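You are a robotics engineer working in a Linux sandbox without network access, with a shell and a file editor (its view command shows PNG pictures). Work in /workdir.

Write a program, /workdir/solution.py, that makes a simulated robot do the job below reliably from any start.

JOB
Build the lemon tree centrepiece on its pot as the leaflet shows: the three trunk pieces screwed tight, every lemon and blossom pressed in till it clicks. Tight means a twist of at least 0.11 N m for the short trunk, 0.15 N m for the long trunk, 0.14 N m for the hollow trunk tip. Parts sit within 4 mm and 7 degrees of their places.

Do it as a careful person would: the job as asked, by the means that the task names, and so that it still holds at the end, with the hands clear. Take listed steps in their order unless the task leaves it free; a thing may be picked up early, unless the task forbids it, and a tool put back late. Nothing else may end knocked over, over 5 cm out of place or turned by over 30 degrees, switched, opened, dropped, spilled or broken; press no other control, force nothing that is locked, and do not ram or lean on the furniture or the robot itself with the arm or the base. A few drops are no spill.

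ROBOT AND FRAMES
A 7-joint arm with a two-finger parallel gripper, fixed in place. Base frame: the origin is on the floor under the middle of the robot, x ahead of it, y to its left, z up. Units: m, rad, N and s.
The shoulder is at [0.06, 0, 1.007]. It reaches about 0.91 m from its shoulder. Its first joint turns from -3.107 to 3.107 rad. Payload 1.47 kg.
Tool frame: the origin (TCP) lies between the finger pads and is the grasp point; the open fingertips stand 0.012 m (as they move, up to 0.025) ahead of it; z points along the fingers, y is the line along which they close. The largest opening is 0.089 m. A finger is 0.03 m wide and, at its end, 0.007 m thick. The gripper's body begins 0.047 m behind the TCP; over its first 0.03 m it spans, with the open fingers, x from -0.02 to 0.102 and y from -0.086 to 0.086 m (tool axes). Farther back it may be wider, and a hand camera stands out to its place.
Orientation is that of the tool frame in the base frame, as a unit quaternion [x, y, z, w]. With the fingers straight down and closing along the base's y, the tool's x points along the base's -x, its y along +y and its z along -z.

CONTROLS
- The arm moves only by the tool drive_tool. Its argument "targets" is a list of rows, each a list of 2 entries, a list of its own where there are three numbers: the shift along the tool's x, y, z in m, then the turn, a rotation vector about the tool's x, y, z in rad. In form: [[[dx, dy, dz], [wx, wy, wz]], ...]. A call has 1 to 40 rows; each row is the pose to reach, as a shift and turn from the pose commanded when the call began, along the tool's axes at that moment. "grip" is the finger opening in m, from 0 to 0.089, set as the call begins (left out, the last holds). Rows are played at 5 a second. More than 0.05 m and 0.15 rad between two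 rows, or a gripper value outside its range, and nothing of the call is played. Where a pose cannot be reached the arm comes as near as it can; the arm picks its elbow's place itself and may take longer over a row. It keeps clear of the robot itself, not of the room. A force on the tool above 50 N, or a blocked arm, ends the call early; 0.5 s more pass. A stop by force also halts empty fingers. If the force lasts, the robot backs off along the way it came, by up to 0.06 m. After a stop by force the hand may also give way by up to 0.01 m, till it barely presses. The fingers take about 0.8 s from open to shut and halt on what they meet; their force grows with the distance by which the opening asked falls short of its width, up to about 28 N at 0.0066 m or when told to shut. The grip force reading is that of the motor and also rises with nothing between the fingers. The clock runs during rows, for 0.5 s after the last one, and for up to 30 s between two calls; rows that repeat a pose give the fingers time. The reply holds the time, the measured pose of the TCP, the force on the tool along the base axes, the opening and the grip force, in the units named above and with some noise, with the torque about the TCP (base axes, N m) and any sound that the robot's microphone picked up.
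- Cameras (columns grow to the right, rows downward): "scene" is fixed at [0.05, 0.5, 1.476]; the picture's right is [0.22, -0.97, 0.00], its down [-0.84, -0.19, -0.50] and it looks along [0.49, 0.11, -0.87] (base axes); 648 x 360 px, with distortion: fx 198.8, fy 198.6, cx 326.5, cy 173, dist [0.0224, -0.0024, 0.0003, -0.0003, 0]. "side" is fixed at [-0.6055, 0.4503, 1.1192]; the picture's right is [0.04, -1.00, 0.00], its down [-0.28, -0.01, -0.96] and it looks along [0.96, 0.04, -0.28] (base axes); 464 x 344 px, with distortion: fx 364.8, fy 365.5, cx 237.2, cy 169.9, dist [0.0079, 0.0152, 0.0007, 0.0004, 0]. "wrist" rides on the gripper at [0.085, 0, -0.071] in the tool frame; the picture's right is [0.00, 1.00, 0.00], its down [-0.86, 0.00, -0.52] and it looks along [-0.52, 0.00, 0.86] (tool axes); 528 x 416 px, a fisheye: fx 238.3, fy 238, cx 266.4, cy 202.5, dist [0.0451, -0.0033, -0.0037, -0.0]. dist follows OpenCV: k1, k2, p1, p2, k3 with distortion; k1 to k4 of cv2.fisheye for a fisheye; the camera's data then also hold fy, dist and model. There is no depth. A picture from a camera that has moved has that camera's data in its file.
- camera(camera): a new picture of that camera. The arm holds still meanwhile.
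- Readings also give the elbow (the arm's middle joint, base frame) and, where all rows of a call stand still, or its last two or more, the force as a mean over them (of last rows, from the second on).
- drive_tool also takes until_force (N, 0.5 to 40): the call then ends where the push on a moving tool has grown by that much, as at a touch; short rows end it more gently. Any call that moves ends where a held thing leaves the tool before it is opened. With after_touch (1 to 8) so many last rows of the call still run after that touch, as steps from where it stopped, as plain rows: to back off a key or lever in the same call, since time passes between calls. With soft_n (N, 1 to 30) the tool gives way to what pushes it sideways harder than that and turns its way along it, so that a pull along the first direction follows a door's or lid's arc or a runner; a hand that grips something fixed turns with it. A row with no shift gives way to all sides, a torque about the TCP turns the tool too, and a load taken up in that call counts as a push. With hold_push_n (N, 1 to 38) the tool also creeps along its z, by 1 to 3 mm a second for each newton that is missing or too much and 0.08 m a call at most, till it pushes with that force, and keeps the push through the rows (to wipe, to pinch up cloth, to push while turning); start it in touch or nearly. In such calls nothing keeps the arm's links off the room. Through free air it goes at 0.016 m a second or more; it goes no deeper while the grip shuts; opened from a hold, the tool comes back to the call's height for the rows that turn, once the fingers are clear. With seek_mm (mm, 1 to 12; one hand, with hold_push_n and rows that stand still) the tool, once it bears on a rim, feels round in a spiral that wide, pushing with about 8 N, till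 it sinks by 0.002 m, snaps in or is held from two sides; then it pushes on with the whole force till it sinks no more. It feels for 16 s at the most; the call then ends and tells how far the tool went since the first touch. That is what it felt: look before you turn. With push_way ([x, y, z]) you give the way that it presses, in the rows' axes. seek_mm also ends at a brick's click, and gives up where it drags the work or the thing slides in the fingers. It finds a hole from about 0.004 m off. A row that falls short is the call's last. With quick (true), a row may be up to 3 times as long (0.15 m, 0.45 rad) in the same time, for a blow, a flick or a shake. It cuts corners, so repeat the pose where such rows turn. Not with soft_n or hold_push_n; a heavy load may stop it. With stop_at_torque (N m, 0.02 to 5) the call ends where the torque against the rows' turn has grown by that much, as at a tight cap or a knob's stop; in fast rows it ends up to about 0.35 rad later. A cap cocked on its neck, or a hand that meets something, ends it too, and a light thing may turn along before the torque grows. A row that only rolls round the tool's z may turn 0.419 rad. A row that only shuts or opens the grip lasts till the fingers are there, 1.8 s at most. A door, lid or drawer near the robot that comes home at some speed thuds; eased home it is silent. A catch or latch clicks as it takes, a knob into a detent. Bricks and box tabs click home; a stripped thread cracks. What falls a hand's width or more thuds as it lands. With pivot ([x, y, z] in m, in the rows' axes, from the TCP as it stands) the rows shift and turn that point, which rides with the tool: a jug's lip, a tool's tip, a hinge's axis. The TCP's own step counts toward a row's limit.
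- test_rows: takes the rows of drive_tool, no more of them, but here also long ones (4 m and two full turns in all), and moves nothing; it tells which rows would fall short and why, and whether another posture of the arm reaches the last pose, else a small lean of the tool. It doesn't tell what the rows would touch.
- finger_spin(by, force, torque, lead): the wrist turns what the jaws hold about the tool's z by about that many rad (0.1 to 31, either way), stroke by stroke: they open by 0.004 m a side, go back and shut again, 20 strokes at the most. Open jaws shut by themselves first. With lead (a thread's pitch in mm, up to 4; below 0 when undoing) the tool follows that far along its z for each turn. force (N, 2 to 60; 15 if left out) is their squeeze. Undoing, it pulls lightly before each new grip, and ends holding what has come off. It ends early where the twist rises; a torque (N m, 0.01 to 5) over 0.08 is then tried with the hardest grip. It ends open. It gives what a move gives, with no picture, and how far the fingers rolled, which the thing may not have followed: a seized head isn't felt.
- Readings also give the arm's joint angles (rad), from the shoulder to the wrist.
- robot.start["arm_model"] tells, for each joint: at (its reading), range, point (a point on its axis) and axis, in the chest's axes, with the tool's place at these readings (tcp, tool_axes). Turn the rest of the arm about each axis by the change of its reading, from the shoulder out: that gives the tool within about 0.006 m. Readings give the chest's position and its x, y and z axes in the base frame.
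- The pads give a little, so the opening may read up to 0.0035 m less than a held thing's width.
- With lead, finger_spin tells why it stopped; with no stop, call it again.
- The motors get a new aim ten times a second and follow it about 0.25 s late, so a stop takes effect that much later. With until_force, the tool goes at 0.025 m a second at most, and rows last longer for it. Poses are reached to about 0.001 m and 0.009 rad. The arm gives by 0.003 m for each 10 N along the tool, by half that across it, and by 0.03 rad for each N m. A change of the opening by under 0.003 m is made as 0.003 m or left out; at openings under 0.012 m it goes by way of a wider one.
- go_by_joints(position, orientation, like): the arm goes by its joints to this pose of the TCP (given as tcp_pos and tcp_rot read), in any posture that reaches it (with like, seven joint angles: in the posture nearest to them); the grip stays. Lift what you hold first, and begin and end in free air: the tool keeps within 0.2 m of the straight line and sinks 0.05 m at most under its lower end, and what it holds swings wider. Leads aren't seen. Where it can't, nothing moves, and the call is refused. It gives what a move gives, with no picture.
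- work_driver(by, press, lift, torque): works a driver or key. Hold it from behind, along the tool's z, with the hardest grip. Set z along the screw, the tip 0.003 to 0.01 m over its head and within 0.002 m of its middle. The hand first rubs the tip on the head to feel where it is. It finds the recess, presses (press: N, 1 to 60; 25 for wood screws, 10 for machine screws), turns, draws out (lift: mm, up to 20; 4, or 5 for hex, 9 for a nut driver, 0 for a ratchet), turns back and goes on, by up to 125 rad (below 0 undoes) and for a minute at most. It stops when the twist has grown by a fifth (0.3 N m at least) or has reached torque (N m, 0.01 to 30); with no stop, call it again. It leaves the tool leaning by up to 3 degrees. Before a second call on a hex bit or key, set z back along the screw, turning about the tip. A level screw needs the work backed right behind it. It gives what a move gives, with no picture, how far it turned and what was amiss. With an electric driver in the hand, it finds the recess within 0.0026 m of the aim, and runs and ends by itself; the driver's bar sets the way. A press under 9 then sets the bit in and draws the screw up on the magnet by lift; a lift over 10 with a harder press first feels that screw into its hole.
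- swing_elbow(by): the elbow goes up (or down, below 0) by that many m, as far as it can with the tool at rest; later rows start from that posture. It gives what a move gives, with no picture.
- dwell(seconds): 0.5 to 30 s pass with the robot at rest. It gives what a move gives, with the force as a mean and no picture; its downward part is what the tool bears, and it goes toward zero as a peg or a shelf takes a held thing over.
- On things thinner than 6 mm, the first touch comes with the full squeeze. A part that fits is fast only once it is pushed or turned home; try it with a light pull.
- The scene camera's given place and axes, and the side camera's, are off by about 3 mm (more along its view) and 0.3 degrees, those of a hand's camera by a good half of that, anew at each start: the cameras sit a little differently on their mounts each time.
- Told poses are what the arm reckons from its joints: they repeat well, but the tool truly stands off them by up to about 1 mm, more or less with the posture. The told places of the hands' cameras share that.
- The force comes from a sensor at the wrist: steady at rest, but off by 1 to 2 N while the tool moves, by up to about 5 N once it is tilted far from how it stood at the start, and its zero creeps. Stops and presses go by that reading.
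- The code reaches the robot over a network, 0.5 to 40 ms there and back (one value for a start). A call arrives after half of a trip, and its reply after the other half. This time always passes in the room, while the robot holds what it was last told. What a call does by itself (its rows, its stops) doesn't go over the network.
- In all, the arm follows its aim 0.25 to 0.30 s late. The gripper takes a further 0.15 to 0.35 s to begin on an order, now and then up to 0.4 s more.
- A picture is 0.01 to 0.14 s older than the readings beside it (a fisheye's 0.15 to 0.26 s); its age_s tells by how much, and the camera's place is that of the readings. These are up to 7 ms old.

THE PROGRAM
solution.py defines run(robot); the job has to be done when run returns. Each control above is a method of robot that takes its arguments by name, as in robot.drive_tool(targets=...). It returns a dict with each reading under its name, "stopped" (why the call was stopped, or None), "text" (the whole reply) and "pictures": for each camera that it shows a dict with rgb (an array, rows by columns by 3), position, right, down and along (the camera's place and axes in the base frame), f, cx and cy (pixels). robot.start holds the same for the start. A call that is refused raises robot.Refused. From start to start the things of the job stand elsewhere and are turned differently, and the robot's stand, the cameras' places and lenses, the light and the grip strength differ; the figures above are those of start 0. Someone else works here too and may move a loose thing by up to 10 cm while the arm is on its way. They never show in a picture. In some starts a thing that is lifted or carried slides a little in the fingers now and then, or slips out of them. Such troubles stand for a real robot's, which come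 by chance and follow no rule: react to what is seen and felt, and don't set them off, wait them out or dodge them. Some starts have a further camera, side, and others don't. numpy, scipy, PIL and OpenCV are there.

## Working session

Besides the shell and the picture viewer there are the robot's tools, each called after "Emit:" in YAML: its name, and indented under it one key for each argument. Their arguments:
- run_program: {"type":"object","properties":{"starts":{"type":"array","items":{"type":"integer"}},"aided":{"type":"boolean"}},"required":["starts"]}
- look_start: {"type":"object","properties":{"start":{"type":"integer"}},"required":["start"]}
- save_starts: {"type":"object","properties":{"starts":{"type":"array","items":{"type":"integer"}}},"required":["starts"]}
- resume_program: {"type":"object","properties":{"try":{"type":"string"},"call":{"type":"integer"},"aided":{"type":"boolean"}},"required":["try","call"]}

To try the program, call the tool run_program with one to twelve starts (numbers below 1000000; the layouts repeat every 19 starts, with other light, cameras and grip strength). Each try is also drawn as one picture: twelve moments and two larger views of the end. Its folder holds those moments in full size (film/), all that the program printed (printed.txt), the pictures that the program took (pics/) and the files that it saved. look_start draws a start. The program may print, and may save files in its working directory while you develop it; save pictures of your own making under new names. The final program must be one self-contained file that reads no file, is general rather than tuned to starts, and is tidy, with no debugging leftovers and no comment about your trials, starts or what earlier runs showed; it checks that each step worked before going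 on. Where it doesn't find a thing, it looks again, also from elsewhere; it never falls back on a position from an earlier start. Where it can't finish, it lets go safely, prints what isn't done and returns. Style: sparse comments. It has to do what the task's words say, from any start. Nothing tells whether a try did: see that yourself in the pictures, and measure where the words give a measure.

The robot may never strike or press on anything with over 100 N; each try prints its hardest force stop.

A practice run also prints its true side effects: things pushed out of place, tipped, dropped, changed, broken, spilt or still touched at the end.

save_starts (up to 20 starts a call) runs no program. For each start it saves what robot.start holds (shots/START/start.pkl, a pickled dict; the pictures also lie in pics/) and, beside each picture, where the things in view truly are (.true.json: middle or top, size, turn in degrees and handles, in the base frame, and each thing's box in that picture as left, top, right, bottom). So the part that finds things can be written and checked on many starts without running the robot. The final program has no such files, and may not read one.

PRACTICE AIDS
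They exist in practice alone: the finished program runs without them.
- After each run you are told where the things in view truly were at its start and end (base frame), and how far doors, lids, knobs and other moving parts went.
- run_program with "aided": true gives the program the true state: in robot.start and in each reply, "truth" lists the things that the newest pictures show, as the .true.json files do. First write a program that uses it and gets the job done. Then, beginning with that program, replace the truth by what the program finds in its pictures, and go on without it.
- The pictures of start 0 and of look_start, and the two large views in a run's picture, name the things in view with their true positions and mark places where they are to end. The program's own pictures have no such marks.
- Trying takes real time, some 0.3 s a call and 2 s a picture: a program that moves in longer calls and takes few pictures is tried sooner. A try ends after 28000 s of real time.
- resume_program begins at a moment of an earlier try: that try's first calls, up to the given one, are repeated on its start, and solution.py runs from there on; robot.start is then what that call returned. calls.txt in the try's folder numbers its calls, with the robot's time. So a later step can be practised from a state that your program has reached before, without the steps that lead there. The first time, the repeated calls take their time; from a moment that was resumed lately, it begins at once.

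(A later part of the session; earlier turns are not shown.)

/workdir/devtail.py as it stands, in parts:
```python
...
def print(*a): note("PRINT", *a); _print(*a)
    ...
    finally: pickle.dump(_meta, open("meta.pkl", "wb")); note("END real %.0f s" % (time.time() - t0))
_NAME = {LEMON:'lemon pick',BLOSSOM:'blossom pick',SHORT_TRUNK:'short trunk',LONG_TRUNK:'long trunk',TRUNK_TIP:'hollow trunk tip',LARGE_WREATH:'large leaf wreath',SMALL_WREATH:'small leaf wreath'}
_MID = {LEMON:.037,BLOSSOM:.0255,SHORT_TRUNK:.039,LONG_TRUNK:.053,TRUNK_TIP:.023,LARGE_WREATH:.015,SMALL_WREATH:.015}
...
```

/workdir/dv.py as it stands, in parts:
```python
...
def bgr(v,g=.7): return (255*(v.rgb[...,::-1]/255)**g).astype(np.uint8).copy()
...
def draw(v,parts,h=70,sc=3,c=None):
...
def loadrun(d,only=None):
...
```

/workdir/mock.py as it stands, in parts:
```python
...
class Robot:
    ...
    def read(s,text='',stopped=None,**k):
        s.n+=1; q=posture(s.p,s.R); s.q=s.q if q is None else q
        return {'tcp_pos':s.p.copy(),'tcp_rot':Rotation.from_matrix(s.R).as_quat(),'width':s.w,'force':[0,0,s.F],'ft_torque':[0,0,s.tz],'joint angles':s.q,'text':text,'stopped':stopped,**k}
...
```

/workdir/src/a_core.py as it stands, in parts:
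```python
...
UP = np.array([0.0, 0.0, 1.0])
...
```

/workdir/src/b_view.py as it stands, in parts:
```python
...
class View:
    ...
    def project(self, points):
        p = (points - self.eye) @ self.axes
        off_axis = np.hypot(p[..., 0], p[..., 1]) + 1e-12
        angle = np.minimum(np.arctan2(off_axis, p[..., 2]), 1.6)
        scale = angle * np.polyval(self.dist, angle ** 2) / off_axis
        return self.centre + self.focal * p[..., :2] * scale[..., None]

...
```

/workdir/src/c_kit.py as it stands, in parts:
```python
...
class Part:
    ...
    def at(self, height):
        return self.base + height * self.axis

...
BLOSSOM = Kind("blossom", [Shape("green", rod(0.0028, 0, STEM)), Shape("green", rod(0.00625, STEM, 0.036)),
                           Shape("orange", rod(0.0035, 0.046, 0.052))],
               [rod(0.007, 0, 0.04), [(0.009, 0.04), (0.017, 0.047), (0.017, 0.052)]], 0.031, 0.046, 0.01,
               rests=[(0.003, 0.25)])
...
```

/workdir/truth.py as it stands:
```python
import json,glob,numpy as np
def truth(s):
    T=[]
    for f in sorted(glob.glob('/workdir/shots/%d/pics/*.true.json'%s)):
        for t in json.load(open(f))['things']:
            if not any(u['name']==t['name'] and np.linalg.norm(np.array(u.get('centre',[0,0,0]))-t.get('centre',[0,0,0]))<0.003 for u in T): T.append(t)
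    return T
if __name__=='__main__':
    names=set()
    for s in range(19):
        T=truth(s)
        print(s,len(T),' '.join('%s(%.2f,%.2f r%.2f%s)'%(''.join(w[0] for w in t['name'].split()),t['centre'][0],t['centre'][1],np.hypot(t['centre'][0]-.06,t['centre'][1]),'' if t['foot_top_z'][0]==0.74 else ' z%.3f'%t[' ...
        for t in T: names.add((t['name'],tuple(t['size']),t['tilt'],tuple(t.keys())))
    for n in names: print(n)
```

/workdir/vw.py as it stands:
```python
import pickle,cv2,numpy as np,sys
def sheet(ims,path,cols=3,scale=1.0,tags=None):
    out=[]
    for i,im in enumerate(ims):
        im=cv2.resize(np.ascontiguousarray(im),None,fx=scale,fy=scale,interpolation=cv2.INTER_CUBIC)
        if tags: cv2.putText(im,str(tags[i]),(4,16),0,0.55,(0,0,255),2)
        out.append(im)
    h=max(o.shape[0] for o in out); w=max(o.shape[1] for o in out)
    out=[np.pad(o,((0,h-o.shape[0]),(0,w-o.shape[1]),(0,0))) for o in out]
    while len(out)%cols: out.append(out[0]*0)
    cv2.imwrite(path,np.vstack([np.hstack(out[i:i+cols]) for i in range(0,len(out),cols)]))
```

```bash
cd /workdir && tail -qn1 runs/021_*/log.txt && for s in 38; do grep -n -E "PRINT|plan|twists|pressed|topped|down" runs/021_start$s/log.txt | cut -c1-200; done
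```

```text
#719 END real 1586 s
#523 END real 1324 s
#1120 END real 2296 s
#609 END real 1331 s
#851 END real 1814 s
#823 END real 1682 s
44:#66 plan short trunk [0.4493 0.1846 0.7396] score 1.33 tilt -0.00 entry 0.016
86:#104 down [-0.2 -0.5  5.8] 4.17
106:#123 twists [0.13 0.12 0.12 0.18 0.13 0.11 0.18 0.25 0.29]
113:#136 plan large wreath [0.7265 0.3556 0.7395] score 1.07 tilt -0.30 entry 0.046
150:#171 down [0.1 0.2 0.8] 4.09
159:#186 plan long trunk [0.5766 0.196  0.7395] score 1.53 tilt -0.00 entry 0.016
209:#231 down [-0.3 -0.6  5.5] 5.47
233:#254 twists [0.17 0.15 0.14 0.14 0.15 0.14 0.15 0.16 0.19 0.21 0.22 0.23 0.26 0.26]
241:#267 plan lemon [0.2427 0.5036 0.7441] score 1.36 tilt -0.00 entry 0.013
286:#308 down [0.4 0.8 0.3] 4.390000000000001
295:#316 pressed [ 0.6  1.5 -1.1] [-3.49 -3.71 21.37] 1
303:#324 plan lemon [0.2827 0.4068 0.7393] score 1.34 tilt -0.00 entry 0.013
351:#368 down [0.2 0.3 0.5] 5.45
358:#374 pressed [ 0.4  0.3 -0.8] [-2.16 -3.72 18.97] 1
366:#382 plan lemon [0.1062 0.4582 0.7396] score 1.32 tilt -0.00 entry 0.013
407:#419 down [ 0.5 -0.1  1.1] 5.21
414:#425 pressed [ 2.1  1.1 -0.1] [-0.75 -1.04 17.95] 1
422:#433 plan lemon [0.3804 0.249  0.7396] score 1.24 tilt -0.00 entry 0.013
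476:#482 down [-0.3 -0.4  0.9] 5.449999999999999
482:#487 pressed [ 0.7  0.1 -0.6] [-1.46 -2.89 17.34] 1
490:#495 plan blossom [0.6133 0.5314 0.7399] score 0.31 tilt 0.30 entry 0.013
517:#518 PRINT Setback: there is no free way
522:#520 PRINT Setback: there is no free way
526:#521 PRINT Setback: there is no free way
530:#522 PRINT Setback: there is no free way
549:#541 plan blossom [0.5677 0.2705 0.7401] score 0.33 tilt 0.30 entry 0.013
597:#585 down [ 0.1  0.1 -1.4] 5.07
603:#590 pressed [-0.   0.8 -2.7] [-3.24 -2.76 17.71] 1
611:#598 PRINT Setback: the blossom is not where it was
635:#629 PRINT Setback: the blossom is not where it was
658:#659 PRINT Setback: the blossom is not where it was
681:#689 PRINT Setback: the blossom is not where it was
704:#719 PRINT Setback: the blossom is not where it was
705:#719 PRINT Not done: the blossom is not where it was
```

View /workdir/runs/021_start38/film.png

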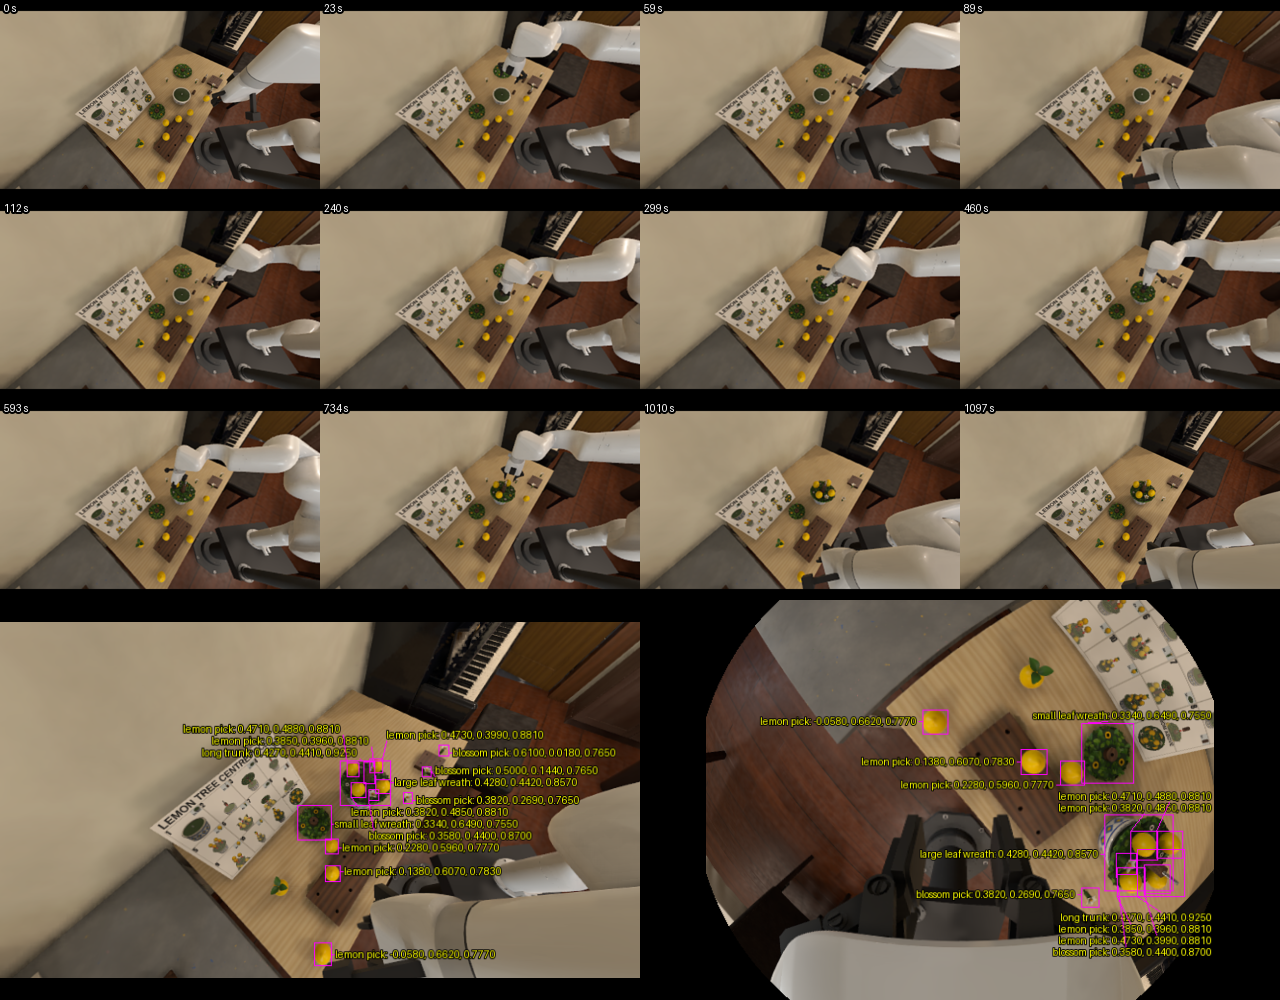

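```bash
cd /workdir && sed -n 490,612p runs/021_start38/log.txt | cut -c1-210
```

```text
#495 plan blossom [0.6133 0.5314 0.7399] score 0.31 tilt 0.30 entry 0.013
#496   > drive 0.047 t809 [385.2 396.  953.6] M [-0.2 -0.4 -1. ] Tz -0.01 w 0.0473  
#497   > drive t811 [ 385.   395.9 1019.8] F [ 0.  -0.3 -1.6] Tz -0.02 w 0.0473  
#498   > go_by t817 [ 590.3  506.6 1019.4] F [ 0.1 -0.3 -1.2] Tz -0.01 w 0.0473  
#499   > drive t819 [612.1 527.3 900.2] F [-0.5 -0.6 -1. ] Tz -0.02 w 0.0473  
#501 measure blossom [ 0.5 -2.1 -0.5] [0. 0. 0.] 0.31 [0.6137 0.5293 0.7393] | true-me [-0.7  0.7  0.2] tilt 0/0.0
#501 measure blossom [ 0.5 -2.1 -0.5] [0. 0. 0.] 0.31 [0.6137 0.5293 0.7393] | true-me [-0.7  0.7  0.2] tilt 0/0.0
#502   > go_by t822 [612.8 525.4 835.6] F [-0.3 -0.4 -1.3] Tz -0.03 w 0.0473  
#504 measure blossom [-0.4  0.  -0.5] [0. 0. 0.] 0.44 [0.6133 0.5293 0.7388] | true-me [-0.3  0.7  0.7] tilt 0/0.0
#504 measure blossom [ 0.2 -1.6 -1.3] [0. 0. 0.] 0.41 [0.6135 0.5298 0.7386] | true-me [-0.5  0.2  0.9] tilt 0/0.0
#505   > drive 6 t826 [612.9 526.  797.5] M [-0.5 -0.1 -1.2] Tz -0.04 w 0.0473  
#506   > drive 6 t828 [612.3 525.3 798.3] M [-0.2 -0.3 -1.2] Tz -0.02 w 0.0473  
#508 measure blossom [ 0.7  2.3 -0.7] [0. 0. 0.] 0.53 [0.6142 0.5322 0.7379] | true-me [-1.2 -2.2  1.6] tilt 0/0.0
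#508 measure blossom [ 1.   0.8 -2.1] [0. 0. 0.] 0.45 [0.6143 0.5323 0.7377] | true-me [-1.3 -2.3  1.8] tilt 0/0.0
#509   > drive 6 t830 [612.7 528.3 797.3] M [-0.4 -0.1 -1.3] Tz -0.03 w 0.0473  
#510   > drive 6 t831 [613.5 528.4 797.3] M [-0.2  0.  -1.2] Tz -0.02 w 0.0473  
#511   > drive 6 t832 [613.5 528.5 797.4] M [-0.   0.1 -1.2] Tz -0.02 w 0.0473  
#512   > drive 6 t833 [612.6 527.9 798.2] M [-0.2 -0.2 -1.1] Tz -0.01 w 0.0473  
#513   > drive 0.0 t834 [612.6 527.9 798.2] M [-0.2 -0.2 -1.1] Tz -0.01 w 0.0315  
#514   > drive t836 [612.2 527.6 833.3] F [-0.4 -0.1 -1.3] Tz -0.03 w 0.0315  
#516 held True [0.1 0.3 0.1] [ 1.3 -0.6 -2.4] 0.52 | true-me [-0.5 -2.1  1.8] tilt 0/0.1
#516 held False [-1.5  0.3  0.7] [  1.4 -26.8  -1.7] 0.58 | true-me [-0.8 -3.   2. ] tilt 0/1.5
#517   > drive t840 [ 570.   485.9 1070.9] F [-0.4  0.1 -2.2] Tz -0.02 w 0.0315  
#517    REFUSED go_by_joints it found no way there; nothing moved
#517    REFUSED go_by_joints it found no way there; nothing moved
#518   > drive t841 [ 569.8  486.3 1080.3] F [-0.6 -0.3 -1.1] Tz -0.04 w 0.0315  
#518    REFUSED go_by_joints it found no way there; nothing moved
#518 PRINT Setback: there is no free way
#520   > drive t844 [ 569.2  485.3 1102.1] F [-0.3 -0.1 -1.3] Tz -0.03 w 0.0315  ['out of reach, approached as far as the arm can: row 3 (row 3: the arm is stretched; short by 0.008 m and 0.0 rad)']
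#520    REFUSED go_by_joints it found no way there; nothing moved
#520    REFUSED go_by_joints it found no way there; nothing moved
#520    REFUSED go_by_joints it found no way there; nothing moved
#520 PRINT Setback: there is no free way
#521    REFUSED go_by_joints it found no way there; nothing moved
#521    REFUSED go_by_joints it found no way there; nothing moved
#521    REFUSED go_by_joints it found no way there; nothing moved
#521 PRINT Setback: there is no free way
#522    REFUSED go_by_joints it found no way there; nothing moved
#522    REFUSED go_by_joints it found no way there; nothing moved
#522    REFUSED go_by_joints it found no way there; nothing moved
#522 PRINT Setback: there is no free way
#524   > go_by t854 [359.  283.8 940.6] F [ 0.  -0.6 -1.1] Tz 0.0 w 0.0301  
#525   > drive t855 [358.5 283.8 840.8] F [-0.9 -0.1 -1.4] Tz -0.01 w 0.0301  
#527 held True [-0.   0.2 -0. ] [ 0.4  0.3 -0.8] 0.41 | true-me [ 0.8 -0.9  2.1] tilt 1/0.2
#527 held False [-1.   0.2  0.5] [  0.3 -19.8  -0.4] 0.39 | true-me [ 1.4 -1.2  2.3] tilt 1/1.1
#528   > go_by t857 [385.5 268.  815.9] F [-0.6 -0.4 -1. ] Tz -0.01 w 0.0301  
#530 held True [0. 0. 0.] [ 0.1  0.1 -0.1] 0.41 | true-me [ 1.9 -1.4  2.9] tilt 1/0.2
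#530 held False [-1.5  0.  -0. ] [  0.2 -32.9  -0.2] 0.41 | true-me [ 2.3 -1.7  2.5] tilt 1/1.8
#531   > drive 6 t860 [385.3 268.2 804.8] M [-0.7 -0.2 -1.2] Tz -0.01 w 0.0301  
#532   > drive t861 [385.4 268.2 803.8] M [-0.6 -0.3 -1.3] Tz 0.01 w 0.0301  
#533   > drive t862 [385.3 268.3 801.6] M [-0.3 -0.2 -1. ] Tz 0.01 w 0.0301  
#534   > drive t863 [385.2 268.3 800.7] M [-0.5 -0.1 -1.1] Tz 0.02 w 0.0301  
#535   > drive t864 [385.4 268.3 799.7] M [-0.4 -0.2 -1. ] Tz 0.01 w 0.0301  
#536   > drive t865 [385.3 268.1 798. ] M [-0.4 -0.5 -0.1] Tz -0.01 w 0.0301  
#537   > drive t866 [385.4 268.1 798. ] M [-0.7 -0.6  1.4] Tz -0.01 w 0.0301  
#538   > drive t868 [385.3 268.  798. ] M [-0.3 -0.3 -0.7] Tz -0.01 w 0.0301  
#539   > drive 0.037 t869 [385.3 268.  798. ] M [-0.3 -0.3 -1.1] Tz -0.01 w 0.0367  
#540   > drive 0.047 t870 [385.3 268.  798. ] M [-0.3 -0.3 -1.2] Tz -0.01 w 0.0473  
#541   > drive t872 [385.9 268.6 858.7] F [-0.4 -0.4 -1.2] Tz 0.0 w 0.0473  
#541 plan blossom [0.5677 0.2705 0.7401] score 0.33 tilt 0.30 entry 0.013
#542   > drive 0.047 t875 [385.6 268.6 858.4] M [-0.4 -0.4 -1.2] Tz 0.0 w 0.0469  
#543   > drive t876 [385.4 267.7 878. ] F [-0.5 -0.5 -1.1] Tz -0.01 w 0.0469  
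#544   > go_by t878 [506.  234.1 899.7] F [-0.3 -0.2 -0.8] Tz 0.03 w 0.0469  
#546 measure blossom [-0.7 -0.8 -0. ] [0. 0. 0.] 0.26 [0.5669 0.2697 0.7401] | true-me [ 0.1  0.3 -0.6] tilt 0/0.0
#546 measure blossom [-0.7 -0.8 -0. ] [0. 0. 0.] 0.26 [0.5669 0.2697 0.7401] | true-me [ 0.1  0.3 -0.6] tilt 0/0.0
#547   > go_by t880 [571.2 271.8 835.2] F [-0.1  0.2 -1.4] Tz 0.05 w 0.0473  
#549 measure blossom [ 2.   1.3 -0.8] [0. 0. 0.] 0.31 [0.5689 0.271  0.7392] | true-me [-1.9 -1.   0.3] tilt 0/0.0
#549 measure blossom [-1.2 -0.9 -2.1] [0. 0. 0.] 0.29 [0.5665 0.2696 0.738 ] | true-me [0.5 0.4 1.5] tilt 0/0.0
#550   > drive 6 t883 [570.2 272.1 833.1] M [-0.3 -0.4 -1. ] Tz 0.03 w 0.0469  
#551   > drive 6 t885 [570.  272.  797.4] M [-0.4 -0.4 -0.8] Tz 0.03 w 0.0469  
#552   > drive 6 t886 [570.  272.  797.6] M [-0.5 -0.4 -0.7] Tz 0.04 w 0.0469  
#554 measure blossom [-1.7 -0.9 -0.6] [0. 0. 0.] 0.26 [0.5648 0.2688 0.7374] | true-me [2.2 1.2 2.1] tilt 0/0.0
#554 measure blossom [-1.1 -1.  -2. ] [0. 0. 0.] 0.29 [0.5666 0.2696 0.7381] | true-me [0.4 0.4 1.4] tilt 0/0.0
#555   > drive 6 t889 [570.1 272.  798.7] M [-0.6 -0.4 -0.7] Tz 0.03 w 0.0469  
#556   > drive 6 t890 [570.1 272.  798.6] M [-0.6 -0.4 -0.7] Tz 0.03 w 0.0469  
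#557   > drive 6 t891 [571.2 271.9 797.7] M [-0.5 -0.2 -0.6] Tz 0.04 w 0.0469  
#558   > drive 6 t892 [569.9 272.  797.8] M [ 0.  -0.5 -0.8] Tz 0.0 w 0.0469  
#559   > drive 0.0 t894 [569.9 272.  797.9] M [ 0.1 -0.5 -0.7] Tz 0.0 w 0.0304  
#560   > drive t895 [569.6 271.1 833. ] F [-1.  -0.2 -1. ] Tz 0.04 w 0.0304  
#562 held True [-0.  -0.1 -0. ] [-0.1  0.4  0.3] 0.32 | true-me [-0.4  0.2  2.1] tilt 0/0.0
#562 held False [-1.5 -0.2  0. ] [ -0.3 -23.7   0.5] 0.25 | true-me [0.3 0.6 1.7] tilt 0/1.4
#563   > drive t899 [ 556.8  262.7 1052.6] F [-0.7 -0.2 -0.6] Tz 0.04 w 0.0304  
#564   > go_by t900 [ 357.4  444.4 1053. ] F [ 0.  -0.3 -1.4] Tz 0.02 w 0.0304  
#565   > drive t902 [358.9 444.  956.5] F [-0.4 -0.3 -0.6] Tz 0.04 w 0.0304  
#567 held True [-0.1 -0.1 -0.1] [-0.5  0.9  1. ] 0.34 | true-me [-0.1  0.1  1.6] tilt 0/0.2
#567 held False [-0.5 -0.2  0.7] [-0.5 14.8  0.7] 0.34 | true-me [-0.   1.1  2.1] tilt 0/0.9
#567 measure large wreath [-0.4 -1.3  0.4] [ -0.    0.1 -11.5] 0.56 [0.4279 0.4419 0.8416] | true-me [0.  0.1 0.4] tilt 0/0.2
#568   > go_by t904 [357.5 444.  952.3] F [-0.1  0.2 -1.2] Tz 0.01 w 0.0304  
#569   > drive t905 [357.8 443.6 932.5] F [-0.2  0.1 -1.5] Tz 0.03 w 0.0304  
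#571 held True [-0. -0. -0.] [-0.2  0.3  0.4] 0.24 | true-me [-0.   0.4  1.5] tilt 0/0.2
#571 held False [0.6 0.  2.9] [ 0.1 -0.8 -0.1] 0.17 | true-me [-0.1  0.6  4.5] tilt 0/0.2
#571 measure large wreath [-0.   0.   0.1] [-0. -0. -0.] 0.62 [0.4279 0.4419 0.8417] | true-me [0.1 0.1 0.3] tilt 0/0.2
#572   > drive 6 t908 [357.7 443.5 920.3] M [ 0.1 -0.1 -1.1] Tz 0.02 w 0.0304  
#573   > drive 6 t909 [357.7 443.5 920.4] M [ 0.  -0.2 -1.1] Tz 0.02 w 0.0304  
#574   > drive t910 [357.9 443.6 919.2] M [-0.1 -0.4 -0.9] Tz 0.02 w 0.0304  
#575   > drive t911 [357.6 444.  916.9] M [ 0.  -0.1 -1.2] Tz 0.02 w 0.0304  
#576   > drive t912 [357.8 443.8 915.6] M [ 0.2  0.1 -1.3] Tz 0.0 w 0.0304  
#577   > drive t913 [358.1 443.8 914.7] M [-0.1  0.1 -1.3] Tz 0.02 w 0.0304  
#578   > drive t914 [357.8 443.7 912.8] M [ 0.1  0.  -1.2] Tz 0.02 w 0.0304  
#578 peck 0 [-0.1 -0.1 -4.7] [ 0.09  0.18 -0.11]
#579   > drive t916 [357.9 443.7 910.6] M [-0.1 -0.  -1. ] Tz 0.03 w 0.0304  
#580   > drive t917 [357.8 443.5 908.7] M [ 0.2 -0.2 -1.4] Tz 0.01 w 0.0304  
#581   > drive t918 [357.9 443.8 906.6] M [ 0.  -0.7 -1.1] Tz 0.02 w 0.0304  
#582   > drive t919 [357.7 443.7 905.5] M [-0.3 -0.4 -0.8] Tz 0.02 w 0.0304  
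#583   > drive t920 [358.  443.7 903.4] M [-0.2 -0.2 -1.3] Tz 0.03 w 0.0304  
#584   > drive t921 [357.9 443.9 903. ] M [-0.8 -1.   1.7] Tz 0.03 w 0.0304  
#585   > drive t922 [357.9 444.  903. ] M [-1.4 -2.   4. ] Tz 0.02 w 0.0304  
#585 down [ 0.1  0.1 -1.4] 5.07
#586   > drive t923 [357.9 444.2 902.9] M [-2.2 -3.3  7.3] Tz 0.02 w 0.0304  
#587   > drive t924 [357.6 444.4 902.9] M [-2.2 -2.7 10.2] Tz 0.02 w 0.0304  
#588   > drive t926 [357.5 444.4 902.9] M [-2.3 -2.2 13. ] Tz 0.02 w 0.0304  
#589   > drive t927 [357.5 444.6 902.8] M [-3.1 -3.1 16.2] Tz 0.01 w 0.0304  
#590   > drive t928 [357.6 444.2 901.8] M [-3.2 -2.9 16.6] Tz 0.0 w 0.0304  ['heard: snap']
#590 pressed [-0.   0.8 -2.7] [-3.24 -2.76 17.71] 1
#591   > drive t930 [357.6 443.9 901.9] M [1.5 2.6 3.7] Tz 0.06 w 0.0304  
#592   > drive t931 [357.7 443.8 902. ] M [ 2.1  2.8 -0.7] Tz 0.09 w 0.0304  
#593   > drive t932 [357.7 443.8 901.9] M [ 1.8  1.6 -0.2] Tz 0.08 w 0.0304  
#594   > drive t933 [357.7 443.7 901.9] M [0.7 1.8 0.8] Tz 0.08 w 0.0304  
#595   > drive 0.037 t934 [357.5 442.8 901.1] M [-0.   0.4 -0.5] Tz 0.03 w 0.0371  
#596   > drive t936 [357.2 443.2 960.7] F [ 0.   0.  -1.3] Tz 0.01 w 0.0371  
#598 measure blossom [-0.   0.1 -2.9] [-1.7 -0.6  0. ] 0.14 [0.3579 0.4398 0.842 ] | true-me [0.1 0.2 2.5] tilt 0/0.1
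#598 PRINT Setback: the blossom is not where it was
#599   > drive t939 [ 357.4  443.6 1011. ] F [ 0.  -0.2 -0.9] Tz 0.02 w 0.0371  
```

```bash
cd /workdir && for s in 39 41 42 43 44; do echo == $s; grep -n -E "PRINT|plan bl|twists|pressed|topped" runs/021_start$s/log.txt | cut -c1-150 | awk '!/blossom is not where/ || !seen[$0]++' | grep -v "blossom is not where"; done
```

```text
== 39
107:#124 twists [0.15 0.13 0.19 0.2  0.18 0.14 0.45]
236:#258 twists [0.13 0.15 0.15 0.15 0.18 0.14 0.16 0.16 0.26 0.25 0.22 0.22 0.21 0.19]
297:#319 pressed [ 0.5  1.4 -1. ] [-4.01 -3.6  21.04] 1
363:#380 pressed [-0.   1.4 -0.1] [-1.78 -1.15 18.56] 1
385:#402 PRINT Setback: the lemon is not where it was
465:#480 pressed [ 1.9  0.4 -0.1] [-1.43 -1.96 18.27] 1
496:#509 PRINT Setback: the large wreath is not where it was
503:#512 PRINT Setback: there is no free way
505:#514 PRINT Setback: there is no room to put the lemon down
507:#516 PRINT Setback: there is no room to put the lemon down
509:#518 PRINT Setback: there is no room to put the lemon down
510:#519 PRINT Setback: there is no room to put the lemon down
511:#520 PRINT Setback: there is no room to put the lemon down
512:#521 PRINT Setback: there is no room to put the lemon down
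513:#522 PRINT Setback: there is no room to put the lemon down
514:#523 PRINT Setback: there is no room to put the lemon down
515:#523 PRINT Not done: there is no room to put the lemon down
== 41
109:#126 twists [0.16 0.21 0.23 0.19 0.14 0.17 0.15 0.13 0.11 0.08 0.16 0.24 0.29]
123:#146 PRINT Setback: the large wreath is not where it was
266:#287 twists [0.14 0.15 0.09 0.15 0.18 0.16 0.15 0.16 0.16 0.15 0.17 0.2  0.21 0.25]
333:#354 pressed [ 1.   1.2 -1. ] [-1.98 -2.33 18.69] 1
393:#409 pressed [0.4 1.3 0.3] [-1.86 -2.68 19.93] 1
460:#471 pressed [ 0.8  1.1 -1.1] [-1.73 -2.86 19.63] 1
537:#541 pressed [-0.1 -0.6 -0.3] [-3.08 -4.68 18.53] 1
545:#549 plan blossom [0.5042 0.3917 0.7396] score 0.33 tilt 0.30 entry 0.013
575:#584 plan blossom [0.5052 0.3917 0.7397] score 0.33 tilt 0.30 entry 0.013
677:#675 pressed [ 0.6  3.1 -1.4] [-1.63 -2.08 16.9 ] 1
709:#714 plan blossom [0.5436 0.2117 0.7398] score 0.31 tilt 0.30 entry 0.013
781:#779 pressed [-0.2  1.  -1.9] [-2.81 -2.7  16.01] 1
812:#818 plan blossom [0.36   0.2907 0.7397] score 0.29 tilt 0.30 entry 0.013
838:#851 plan blossom [0.36   0.2905 0.7398] score 0.29 tilt 0.30 entry 0.013
864:#884 plan blossom [0.36   0.2908 0.7397] score 0.29 tilt 0.30 entry 0.013
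890:#917 plan blossom [0.36   0.2909 0.7397] score 0.29 tilt 0.30 entry 0.013
916:#950 plan blossom [0.3598 0.2904 0.7398] score 0.29 tilt 0.30 entry 0.013
942:#983 plan blossom [0.3596 0.2899 0.7398] score 0.29 tilt 0.30 entry 0.013
968:#1016 plan blossom [0.3599 0.2908 0.7398] score 0.29 tilt 0.30 entry 0.013
994:#1049 plan blossom [0.3597 0.2906 0.7398] score 0.29 tilt 0.30 entry 0.013
1020:#1082 plan blossom [0.3597 0.2907 0.7398] score 0.29 tilt 0.30 entry 0.013
1046:#1115 plan blossom [0.3599 0.2904 0.7397] score 0.29 tilt 0.30 entry 0.013
== 42
111:#127 twists [0.18 0.19 0.22 0.26 0.24 0.2  0.18 0.16 0.16 0.24 0.14 0.1  0.12 0.26]
154:#175   > drive 3 t325 [614.2 111.7 914.9] F [ 0.2  0.  -0.9] Tz -0.01 w 0.0308 stopped in row 11: the force on the tool changed by as much as was 
247:#268 twists [0.11 0.12 0.14 0.15 0.13 0.14 0.16 0.21 0.22 0.25 0.25 0.26 0.24 0.22]
342:#359 pressed [ 1.5 -0.1 -0.5] [-4.82 -0.93 21.7 ] 1
406:#418 pressed [ 1.2  0.7 -0.6] [-2.12 -1.08 17.6 ] 1
473:#479 pressed [ 0.3 -0.8 -1. ] [-3.1  -0.74 17.08] 1
504:#509 PRINT Setback: the arm was stopped on its way
579:#599 PRINT Setback: there is no free way
585:#601 PRINT Setback: there is no free way
587:#603 PRINT Setback: there is no room to put the lemon down
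588:#604 PRINT Setback: there is no room to put the lemon down
589:#605 PRINT Setback: there is no room to put the lemon down
590:#606 PRINT Setback: there is no room to put the lemon down
591:#607 PRINT Setback: there is no room to put the lemon down
592:#608 PRINT Setback: there is no room to put the lemon down
593:#609 PRINT Setback: there is no room to put the lemon down
594:#609 PRINT Not done: there is no room to put the lemon down
== 43
105:#122 twists [0.14 0.13 0.12 0.18 0.17 0.17 0.17 0.16 0.33]
233:#255 twists [0.12 0.13 0.15 0.15 0.14 0.14 0.14 0.19 0.19 0.23 0.15 0.14 0.06 0.15]
291:#313 pressed [ 1.3 -0.  -1.1] [-2.27 -1.05 18.75] 1
365:#381 pressed [ 0.4  0.6 -0.5] [-2.4  -0.66 18.59] 1
431:#442 pressed [ 1.8 -0.5 -1.5] [-3.08 -0.4  17.15] 1
532:#532 pressed [-0.4  0.  -0.8] [-3.64 -1.49 16.32] 1
540:#540 plan blossom [ 0.5338 -0.113   0.7399] score 0.33 tilt 0.30 entry 0.013
573:#578 plan blossom [0.7311 0.0417 0.7399] score 0.25 tilt 0.30 entry 0.013
601:#611 plan blossom [0.7307 0.0423 0.74  ] score 0.26 tilt 0.30 entry 0.013
629:#644 plan blossom [0.7308 0.0417 0.7399] score 0.25 tilt 0.30 entry 0.013
657:#677 plan blossom [0.7308 0.0425 0.74  ] score 0.25 tilt 0.30 entry 0.013
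685:#710 plan blossom [0.7296 0.0418 0.74  ] score 0.26 tilt 0.30 entry 0.013
713:#743 plan blossom [0.7303 0.0415 0.74  ] score 0.25 tilt 0.30 entry 0.013
741:#776 plan blossom [0.7296 0.0414 0.74  ] score 0.25 tilt 0.30 entry 0.013
769:#809 plan blossom [ 0.5343 -0.1129  0.7398] score 0.33 tilt 0.30 entry 0.013
801:#846 plan blossom [0.7311 0.0427 0.7401] score 0.26 tilt 0.30 entry 0.013
== 44
103:#120 twists [0.12 0.08 0.1  0.19 0.16 0.18 0.2  0.18 0.21 0.28]
228:#249 twists [0.14 0.15 0.15 0.15 0.14 0.19 0.23 0.19 0.21 0.24 0.24 0.28]
297:#318 pressed [ 1.9  0.  -0.9] [-3.35  1.   17.96] 1
353:#369 pressed [ 1.3  0.5 -0.2] [-3.97 -1.05 19.79] 1
415:#426 pressed [ 1.6 -0.2 -1.2] [-3.5   0.04 17.67] 1
478:#484 pressed [ 0.3  0.  -0.8] [-4.02 -1.33 18.99] 1
486:#492 plan blossom [ 0.591  -0.1104  0.74  ] score 0.33 tilt 0.30 entry 0.013
544:#545 pressed [ 1.3  1.3 -2.7] [-3.72 -0.3  17.57] 1
```

```bash
cd /workdir && sed -n 368,386p runs/021_start39/log.txt | cut -c1-200; echo ...; sed -n 486,506p runs/021_start39/log.txt | cut -c1-200; echo ==42; sed -n 478,506p runs/021_start42/log.txt | cut -c1-260;  echo ...; sed -n 566,590p runs/021_start42/log.txt | cut -c1-200; echo ==41; sed -n 116,124p runs/021_start41/log.txt | cut -c1-200
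```

```text
#385   > drive 0.053 t705 [418.4 451.5 891.2] M [-0.2  0.7  0.6] Tz 0.0 w 0.0533  
#386   > drive t707 [418.  451.5 951. ] F [-0.2  0.5  0.1] Tz 0.0 w 0.0533  
#388 measure lemon [-0.2  0.3  0.3] [-3.3 -2.5 -0. ] 0.75 [0.4185 0.4515 0.843 ] | true-me [-0.4 -0.7  1. ] tilt 0/0.2
#388 plan lemon [0.3779 0.3139 0.7384] score 0.91 tilt -0.00 entry 0.013
#389   > drive 0.063 t710 [418.  451.5 951. ] M [-0.2  0.4  0. ] Tz 0.0 w 0.0631  
#390   > drive t711 [ 418.7  451.1 1027.9] F [-0.4  0.4  0.1] Tz 0.0 w 0.0631  
#391   > go_by t716 [ 410.1  368.9 1026.4] F [-0.3  0.4  0.3] Tz 0.01 w 0.0631  
#392   > drive t719 [409.4 368.9 889.1] F [-0.2  0.5  0.5] Tz 0.0 w 0.0631  
#394 measure lemon [ 0.2 -0.2 -1.5] [0. 0. 0.] 0.79 [0.3781 0.3137 0.7369] | true-me [-0.1  0.3  3.1] tilt 0/0.0
#394 measure lemon [ 0.2 -0.2 -1.5] [0. 0. 0.] 0.79 [0.3781 0.3137 0.7369] | true-me [-0.1  0.3  3.1] tilt 0/0.0
#395   > drive t721 [409.5 368.9 906.4] F [-0.3  0.3 -0.1] Tz -0.01 w 0.0631  
#396   > go_by t722 [377.9 313.7 907. ] F [-0.2  0.6  0.3] Tz 0.0 w 0.0631  
#397   > drive t723 [378.1 313.5 846.4] F [-0.2  0.5  0.4] Tz 0.0 w 0.0631  
#399 measure lemon [ 0.5  0.4 -0.3] [0. 0. 0.] 0.74 [0.3786 0.3141 0.7367] | true-me [-0.6 -0.1  3.3] tilt 0/0.0
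#399 measure lemon [ 0.3 -0.2 -1. ] [0. 0. 0.] 0.75 [0.3782 0.3137 0.7374] | true-me [-0.2  0.3  2.6] tilt 0/0.0
#400   > drive 6 t728 [378.5 314.  786.3] M [-0.   0.6  0.6] Tz 0.0 w 0.0631  ['heard: thud']
#402 measure lemon [ 3.6 -3.1 -0.3] [0. 0. 0.] 0.03 [0.3818 0.3106 0.7372] | true-me [-14.8 -93.6 -11.2] tilt 88/0.0
#402 PRINT Setback: the lemon is not where it was
#403   > drive t731 [378.3 313.2 836.6] F [-0.3  0.7 -0.1] Tz -0.02 w 0.0631  
...
#501   > drive 0.0 t859 [362.1 211.2 772.3] M [-0.   0.6  0.7] Tz 0.0 w 0.0463  
#502   > drive t860 [362.1 210.8 807.7] F [0.3 0.5 0.3] Tz -0.01 w 0.0463  
#504 held True [ 0.1 -0.2  0.1] [ 0.   1.7 -3.7] 0.63 | true-me [0.7 0.7 1.6] tilt 88/89.1
#504 held False [ 0.  -0.2  0.5] [ 0.  -5.5 -4.2] 0.64 | true-me [0.7 0.8 1.7] tilt 88/88.6
#505   > drive t864 [362.  211.4 986.5] F [-0.1  0.9  0.3] Tz 0.0 w 0.0463  
#506   > go_by t868 [421.2 372.5 986.6] F [-0.5  1.4 -0.2] Tz -0.31 w 0.0463  
#507   > drive t870 [422.  372.  939.3] F [-0.5  1.   0.3] Tz -0.26 w 0.0463  
#509 held False [-0.  0. -0.] [ 0.  -0.4 -1.2] 0.17 | true-me [-2.7 -5.4 -0.4] tilt 1/0.2
#509 held True [-0.4 -0.  -3.4] [  0.  -16.1  -4.8] 0.37 | true-me [-0.5 -2.1 -0.9] tilt 1/0.8
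#509 measure large wreath [0. 0. 0.] [0. 0. 0.] 0.00 [0.4615 0.4065 0.8395] | true-me [ 0.5 -0.6  2.5] tilt 0/0.1
#509 PRINT Setback: the large wreath is not where it was
#511   > drive t874 [421.9 372.3 990.2] F [-0.8  1.6 -0.6] Tz -0.36 w 0.0463  
#512   > drive t875 [420.9 373.1 999.2] F [-0.3  1.3 -0.3] Tz -0.26 w 0.0463  
#512    REFUSED go_by_joints it found no way there; nothing moved
#512    REFUSED go_by_joints it found no way there; nothing moved
#512    REFUSED go_by_joints it found no way there; nothing moved
#512    REFUSED go_by_joints it found no way there; nothing moved
#512 PRINT Setback: there is no free way
#514   > drive t879 [ 421.1  372.5 1049.2] F [-0.4  1.4 -0.6] Tz -0.29 w 0.0463  
#514 PRINT Setback: there is no room to put the lemon down
#516   > drive t883 [ 420.8  372.9 1099.2] F [-0.9  1.4 -0.4] Tz -0.37 w 0.0463  
==42
#484   > drive 0.053 t792 [605.6  50.2 892.8] M [ 0.9  0.1 -0.3] Tz 0.0 w 0.0526  
#485   > drive t794 [604.8  50.2 952.6] F [ 0.3  0.1 -0.7] Tz 0.0 w 0.0526  
#487 measure lemon [-0.  -0.3  0.2] [ 4.5  0.1 -0. ] 0.74 [0.606  0.0499 0.8454] | true-me [-0.  -1.8 -1.4] tilt 0/0.3
#487 plan lemon [0.3712 0.4309 0.7406] score 1.30 tilt -0.00 entry 0.013
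#488   > drive 0.063 t797 [605.   50.2 952.8] M [ 0.2  0.1 -0.5] Tz 0.0 w 0.0628  
#489   > drive t798 [ 604.5   49.3 1029. ] F [ 0.2  0.1 -0.8] Tz 0.01 w 0.0628  
#490   > go_by t801 [ 307.9  430.7 1030.1] F [ 0.4  0.  -0.5] Tz -0.01 w 0.0628  
#491   > drive t803 [307.4 431.8 890. ] F [ 0.4  0.  -0.3] Tz 0.0 w 0.0628  
#493 measure lemon [-0.6 -0.4 -0. ] [0. 0. 0.] 0.80 [0.3707 0.4305 0.7405] | true-me [ 1.3 -1.5 -0.5] tilt 0/0.0
#493 measure lemon [-0.6 -0.4 -0. ] [0. 0. 0.] 0.80 [0.3707 0.4305 0.7405] | true-me [ 1.3 -1.5 -0.5] tilt 0/0.0
#494   > go_by t805 [370.9 430.6 850.5] F [ 0.   0.6 -0.3] Tz 0.0 w 0.0628  
#496 measure lemon [-0.2 -0.2  0.1] [0. 0. 0.] 0.76 [0.3705 0.4303 0.7407] | true-me [ 1.5 -1.3 -0.7] tilt 0/0.0
#496 measure lemon [-0.5 -0.4  0.4] [0. 0. 0.] 0.80 [0.3708 0.4304 0.741 ] | true-me [ 1.2 -1.4 -1. ] tilt 0/0.0
#497   > drive 6 t810 [371.  430.3 790.2] M [ 0.3  0.3 -0.4] Tz 0.0 w 0.0628  
#499 measure lemon [-0.1 -0.1 -0.5] [0. 0. 0.] 0.51 [0.3707 0.4303 0.7405] | true-me [ 1.3 -1.3 -0.5] tilt 0/0.0
#499 measure lemon [-0.5 -0.5  0.1] [0. 0. 0.] 0.68 [0.3707 0.4304 0.7407] | true-me [ 1.3 -1.4 -0.7] tilt 0/0.0
#500   > drive 6 t812 [370.3 430.6 789.4] M [ 0.4  0.2 -0.3] Tz 0.0 w 0.0628  
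#501   > drive 6 t814 [370.3 430.7 789.5] M [ 0.4  0.2 -0.3] Tz 0.0 w 0.0628  
#502   > drive 6 t815 [371.3 430.2 790.6] M [ 0.4  0.2 -0.3] Tz 0.0 w 0.0628  
#503   > drive 6 t816 [371.2 430.3 789.4] M [ 0.3  0.1 -0.3] Tz 0.0 w 0.0628  
#504   > drive 0.0 t818 [370.8 430.5 789.5] M [ 0.2  0.1 -0.3] Tz 0.0 w 0.0472  
#505   > drive t819 [370.3 429.8 824.4] F [ 0.   0.  -0.9] Tz 0.0 w 0.0472  
#507 held True [0.5 0.2 0.3] [ 1.5 -7.  -0. ] 0.41 | true-me [ 1.4 -0.8 -0.3] tilt 0/0.4
#507 held False [ 1.2  0.2 -0.1] [ 1.1 -4.3 -0.2] 0.43 | true-me [ 0.7 -0.8 -0.7] tilt 0/0.3
#508   > drive t822 [ 370.3  429.5 1004.1] F [ 0.3  0.2 -0.8] Tz 0.0 w 0.0472  
#509   > go_by t825 [ 495.5  299.5 1004.4] F [ 2.1 -2.5 -0.6] Tz -0.01 w 0.0 the held thing left the tool; the commanded pose is now the measured o 
#509 PRINT Setback: the arm was stopped on its way
#511   > drive t828 [ 492.6  303.2 1054.5] F [ 0.1  0.2 -0.4] Tz 0.0 w 0.0  
#512   > go_by t831 [ 160.5  366.3 1050.4] F [ 0.3  0.2 -0.2] Tz 0.0 w 0.0  
...
#591   > drive 6 t944 [403.4 146.1 773.4] M [0.2 0.2 0.3] Tz 0.01 w 0.0628  
#592   > drive 6 t945 [403.4 146.1 773.4] M [0.2 0.2 0.3] Tz 0.0 w 0.0628  
#593   > drive 6 t946 [403.4 146.1 773.4] M [0.2 0.2 0.3] Tz 0.0 w 0.0628  
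#594   > drive 6 t947 [403.2 145.9 772.4] M [0.2 0.3 0.3] Tz 0.01 w 0.0628  
#595   > drive 0.0 t949 [403.2 145.9 772.3] M [0.2 0.3 0.4] Tz 0.01 w 0.0472  
#596   > drive t950 [404.2 145.7 807.4] F [0.1 0.3 0.2] Tz 0.0 w 0.0472  
#598 held True [0.1 0.3 0. ] [ 0.2 -0.2 -5.5] 0.55 | true-me [-1.2 -1.1  0.6] tilt 82/87.2
#598 held False [ 0.8  0.3 -1.2] [ 0.2 18.1 -3.5] 0.56 | true-me [-0.8 -1.  -0.1] tilt 82/88.3
#599   > drive t954 [ 403.8  145.9 1008.6] F [ 0.3  0.3 -0.4] Tz 0.01 w 0.0472  
#599    REFUSED go_by_joints it found no way there; nothing moved
#599    REFUSED go_by_joints it found no way there; nothing moved
#599    REFUSED go_by_joints it found no way there; nothing moved
#599    REFUSED go_by_joints it found no way there; nothing moved
#599 PRINT Setback: there is no free way
#601   > drive t957 [ 404.4  145.6 1058.4] F [0.2 0.4 0.1] Tz 0.0 w 0.0472  
#601    REFUSED go_by_joints it found no way there; nothing moved
#601    REFUSED go_by_joints it found no way there; nothing moved
#601    REFUSED go_by_joints it found no way there; nothing moved
#601    REFUSED go_by_joints it found no way there; nothing moved
#601 PRINT Setback: there is no free way
#603   > drive t961 [ 404.4  145.9 1107.6] F [ 0.1  0.2 -0.2] Tz 0.0 w 0.0472  
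#603 PRINT Setback: there is no room to put the lemon down
#604 PRINT Setback: there is no room to put the lemon down
#605 PRINT Setback: there is no room to put the lemon down
#606 PRINT Setback: there is no room to put the lemon down
==41
#139 plan large wreath [0.7563 0.3026 0.7387] score 1.06 tilt -0.30 entry 0.046
#140   > drive 0.047 t288 [356.2 440.1 946.4] M [ 0.1 -0.2 -0.3] Tz 0.0 w 0.0464  
#141   > go_by t291 [715.6 302.3 884.1] F [-0.1  0.  -0.3] Tz -0.01 w 0.0464  
#143 measure large wreath [ 0.3  0.3 -0.4] [-0.   0.  -0.2] 0.85 [0.7566 0.3029 0.7383] | true-me [-0.6  1.1  1.7] tilt 0/0.0
#143 measure large wreath [ 0.3  0.3 -0.4] [-0.   0.  -0.2] 0.85 [0.7566 0.3029 0.7383] | true-me [-0.6  1.1  1.7] tilt 0/0.0
#144   > go_by t293 [760.7 303.2 819. ] F [ 0.3 -0.3 -0.5] Tz 0.02 w 0.0464  
#146 measure large wreath [ 0.5  0.2 -0.1] [   0.     0.  -404.8] 0.01 [0.7571 0.3031 0.7383] | true-me [ 67.9 -49.1   1.7] tilt 0/0.0
#146 PRINT Setback: the large wreath is not where it was
#147   > drive t296 [759.9 302.6 868.9] F [ 0.1 -0.2 -0.4] Tz 0.0 w 0.0464  
```

```bash
cd /workdir && cat > /tmp/a.py <<'E'
from dv import *
ims=[]
for run,rng in (('021_start38',(499,600)),('021_start43',(540,585)),('021_start41',(815,830))):
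    V=loadrun(run,rng)
    for n,v in V.items():
        T=[t for t in v.truth if t['name']=='blossom pick']
        if not T: continue
        t=min(T,key=lambda t:np.linalg.norm(np.array(t['centre'])-v.tcp))
        if np.linalg.norm(np.array(t['centre'])-v.tcp)>.2: continue
        p=Part(BLOSSOM,np.array(t['centre'])-.0255*UP)
        im=draw(v,[p],h=50,sc=2); cv2.putText(im,run[-2:]+' %d'%n,(2,12),0,.45,(255,255,0)); ims.append(im)
print(len(ims))
ims=ims[:24]; ims+= [ims[0]*0]*(-len(ims)%6)
cv2.imwrite('v/a.png',np.vstack([np.hstack(ims[i:i+6]) for i in range(0,len(ims),6)]))
E
python3 -c "exec(open('/tmp/a.py').read())"
```

```text
17
```

View /workdir/v/a.png

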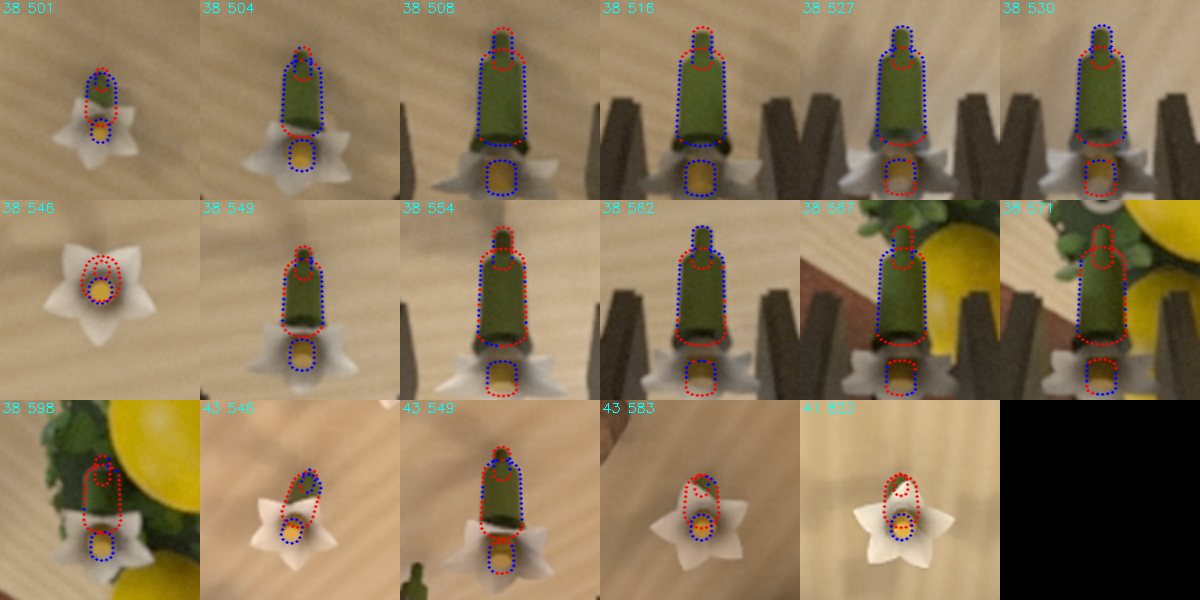

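```bash
cd /workdir && cat > /tmp/a.py <<'E'
from dv import *
ims=[]
for run,ns in (('021_start38',(508,554)),('021_start41',(594,592,595,596,597,598,599,600,601,602,603)),('021_start44',range(500,512))):
    V=loadrun(run,(min(ns),max(ns)))
    for n,v in V.items():
        if n not in ns: continue
        T=[t for t in v.truth if t['name']=='blossom pick']
        t=min(T,key=lambda t:np.linalg.norm(np.array(t['centre'])-v.tcp))
        if np.linalg.norm(np.array(t['centre'])-v.tcp)>.04: continue
        p=Part(BLOSSOM,np.array(t['centre'])-.0255*UP); print(n,t)
        c=v.project(p.at(.03)); x,y=c.astype(int); sc=6
        im=cv2.resize(bgr(v)[y-55:y+55,x-34:x+34],None,fx=sc,fy=sc,interpolation=cv2.INTER_CUBIC)
        for h in np.arange(0,.056,.004):
            q=((v.project(p.at(h))-[x-34,y-55]+.5)*sc-.5).astype(int); cv2.circle(im,tuple(q.tolist()),2,(0,0,255),-1); cv2.putText(im,'%d'%round(h*1e3),(q[0]+5,q[1]+3),0,.35,(255,255,255))
        ims.append(im)
cv2.imwrite('v/a.png',np.hstack([ims[i] for i in (0,1,-1)]))
E
python3 -c "exec(open('/tmp/a.py').read())"
```

```text
508 {'name': 'blossom pick', 'centre': [0.613, 0.53, 0.765], 'size': [0.032, 0.03, 0.051], 'yaw': -9.0, 'tilt': 0, 'foot_top_z': [0.74, 0.791]}
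554 {'name': 'blossom pick', 'centre': [0.567, 0.27, 0.765], 'size': [0.032, 0.03, 0.051], 'yaw': -9.0, 'tilt': 0, 'foot_top_z': [0.74, 0.791]}
595 {'name': 'blossom pick', 'centre': [0.504, 0.392, 0.765], 'size': [0.032, 0.03, 0.051], 'yaw': 6.0, 'tilt': 0, 'foot_top_z': [0.74, 0.791]}
603 {'name': 'blossom pick', 'centre': [0.504, 0.393, 0.8], 'size': [0.032, 0.03, 0.051], 'yaw': 6.0, 'tilt': 0, 'foot_top_z': [0.775, 0.826]}
508 {'name': 'blossom pick', 'centre': [0.591, -0.107, 0.765], 'size': [0.032, 0.03, 0.051], 'yaw': 6.0, 'tilt': 0, 'foot_top_z': [0.74, 0.791]}
```

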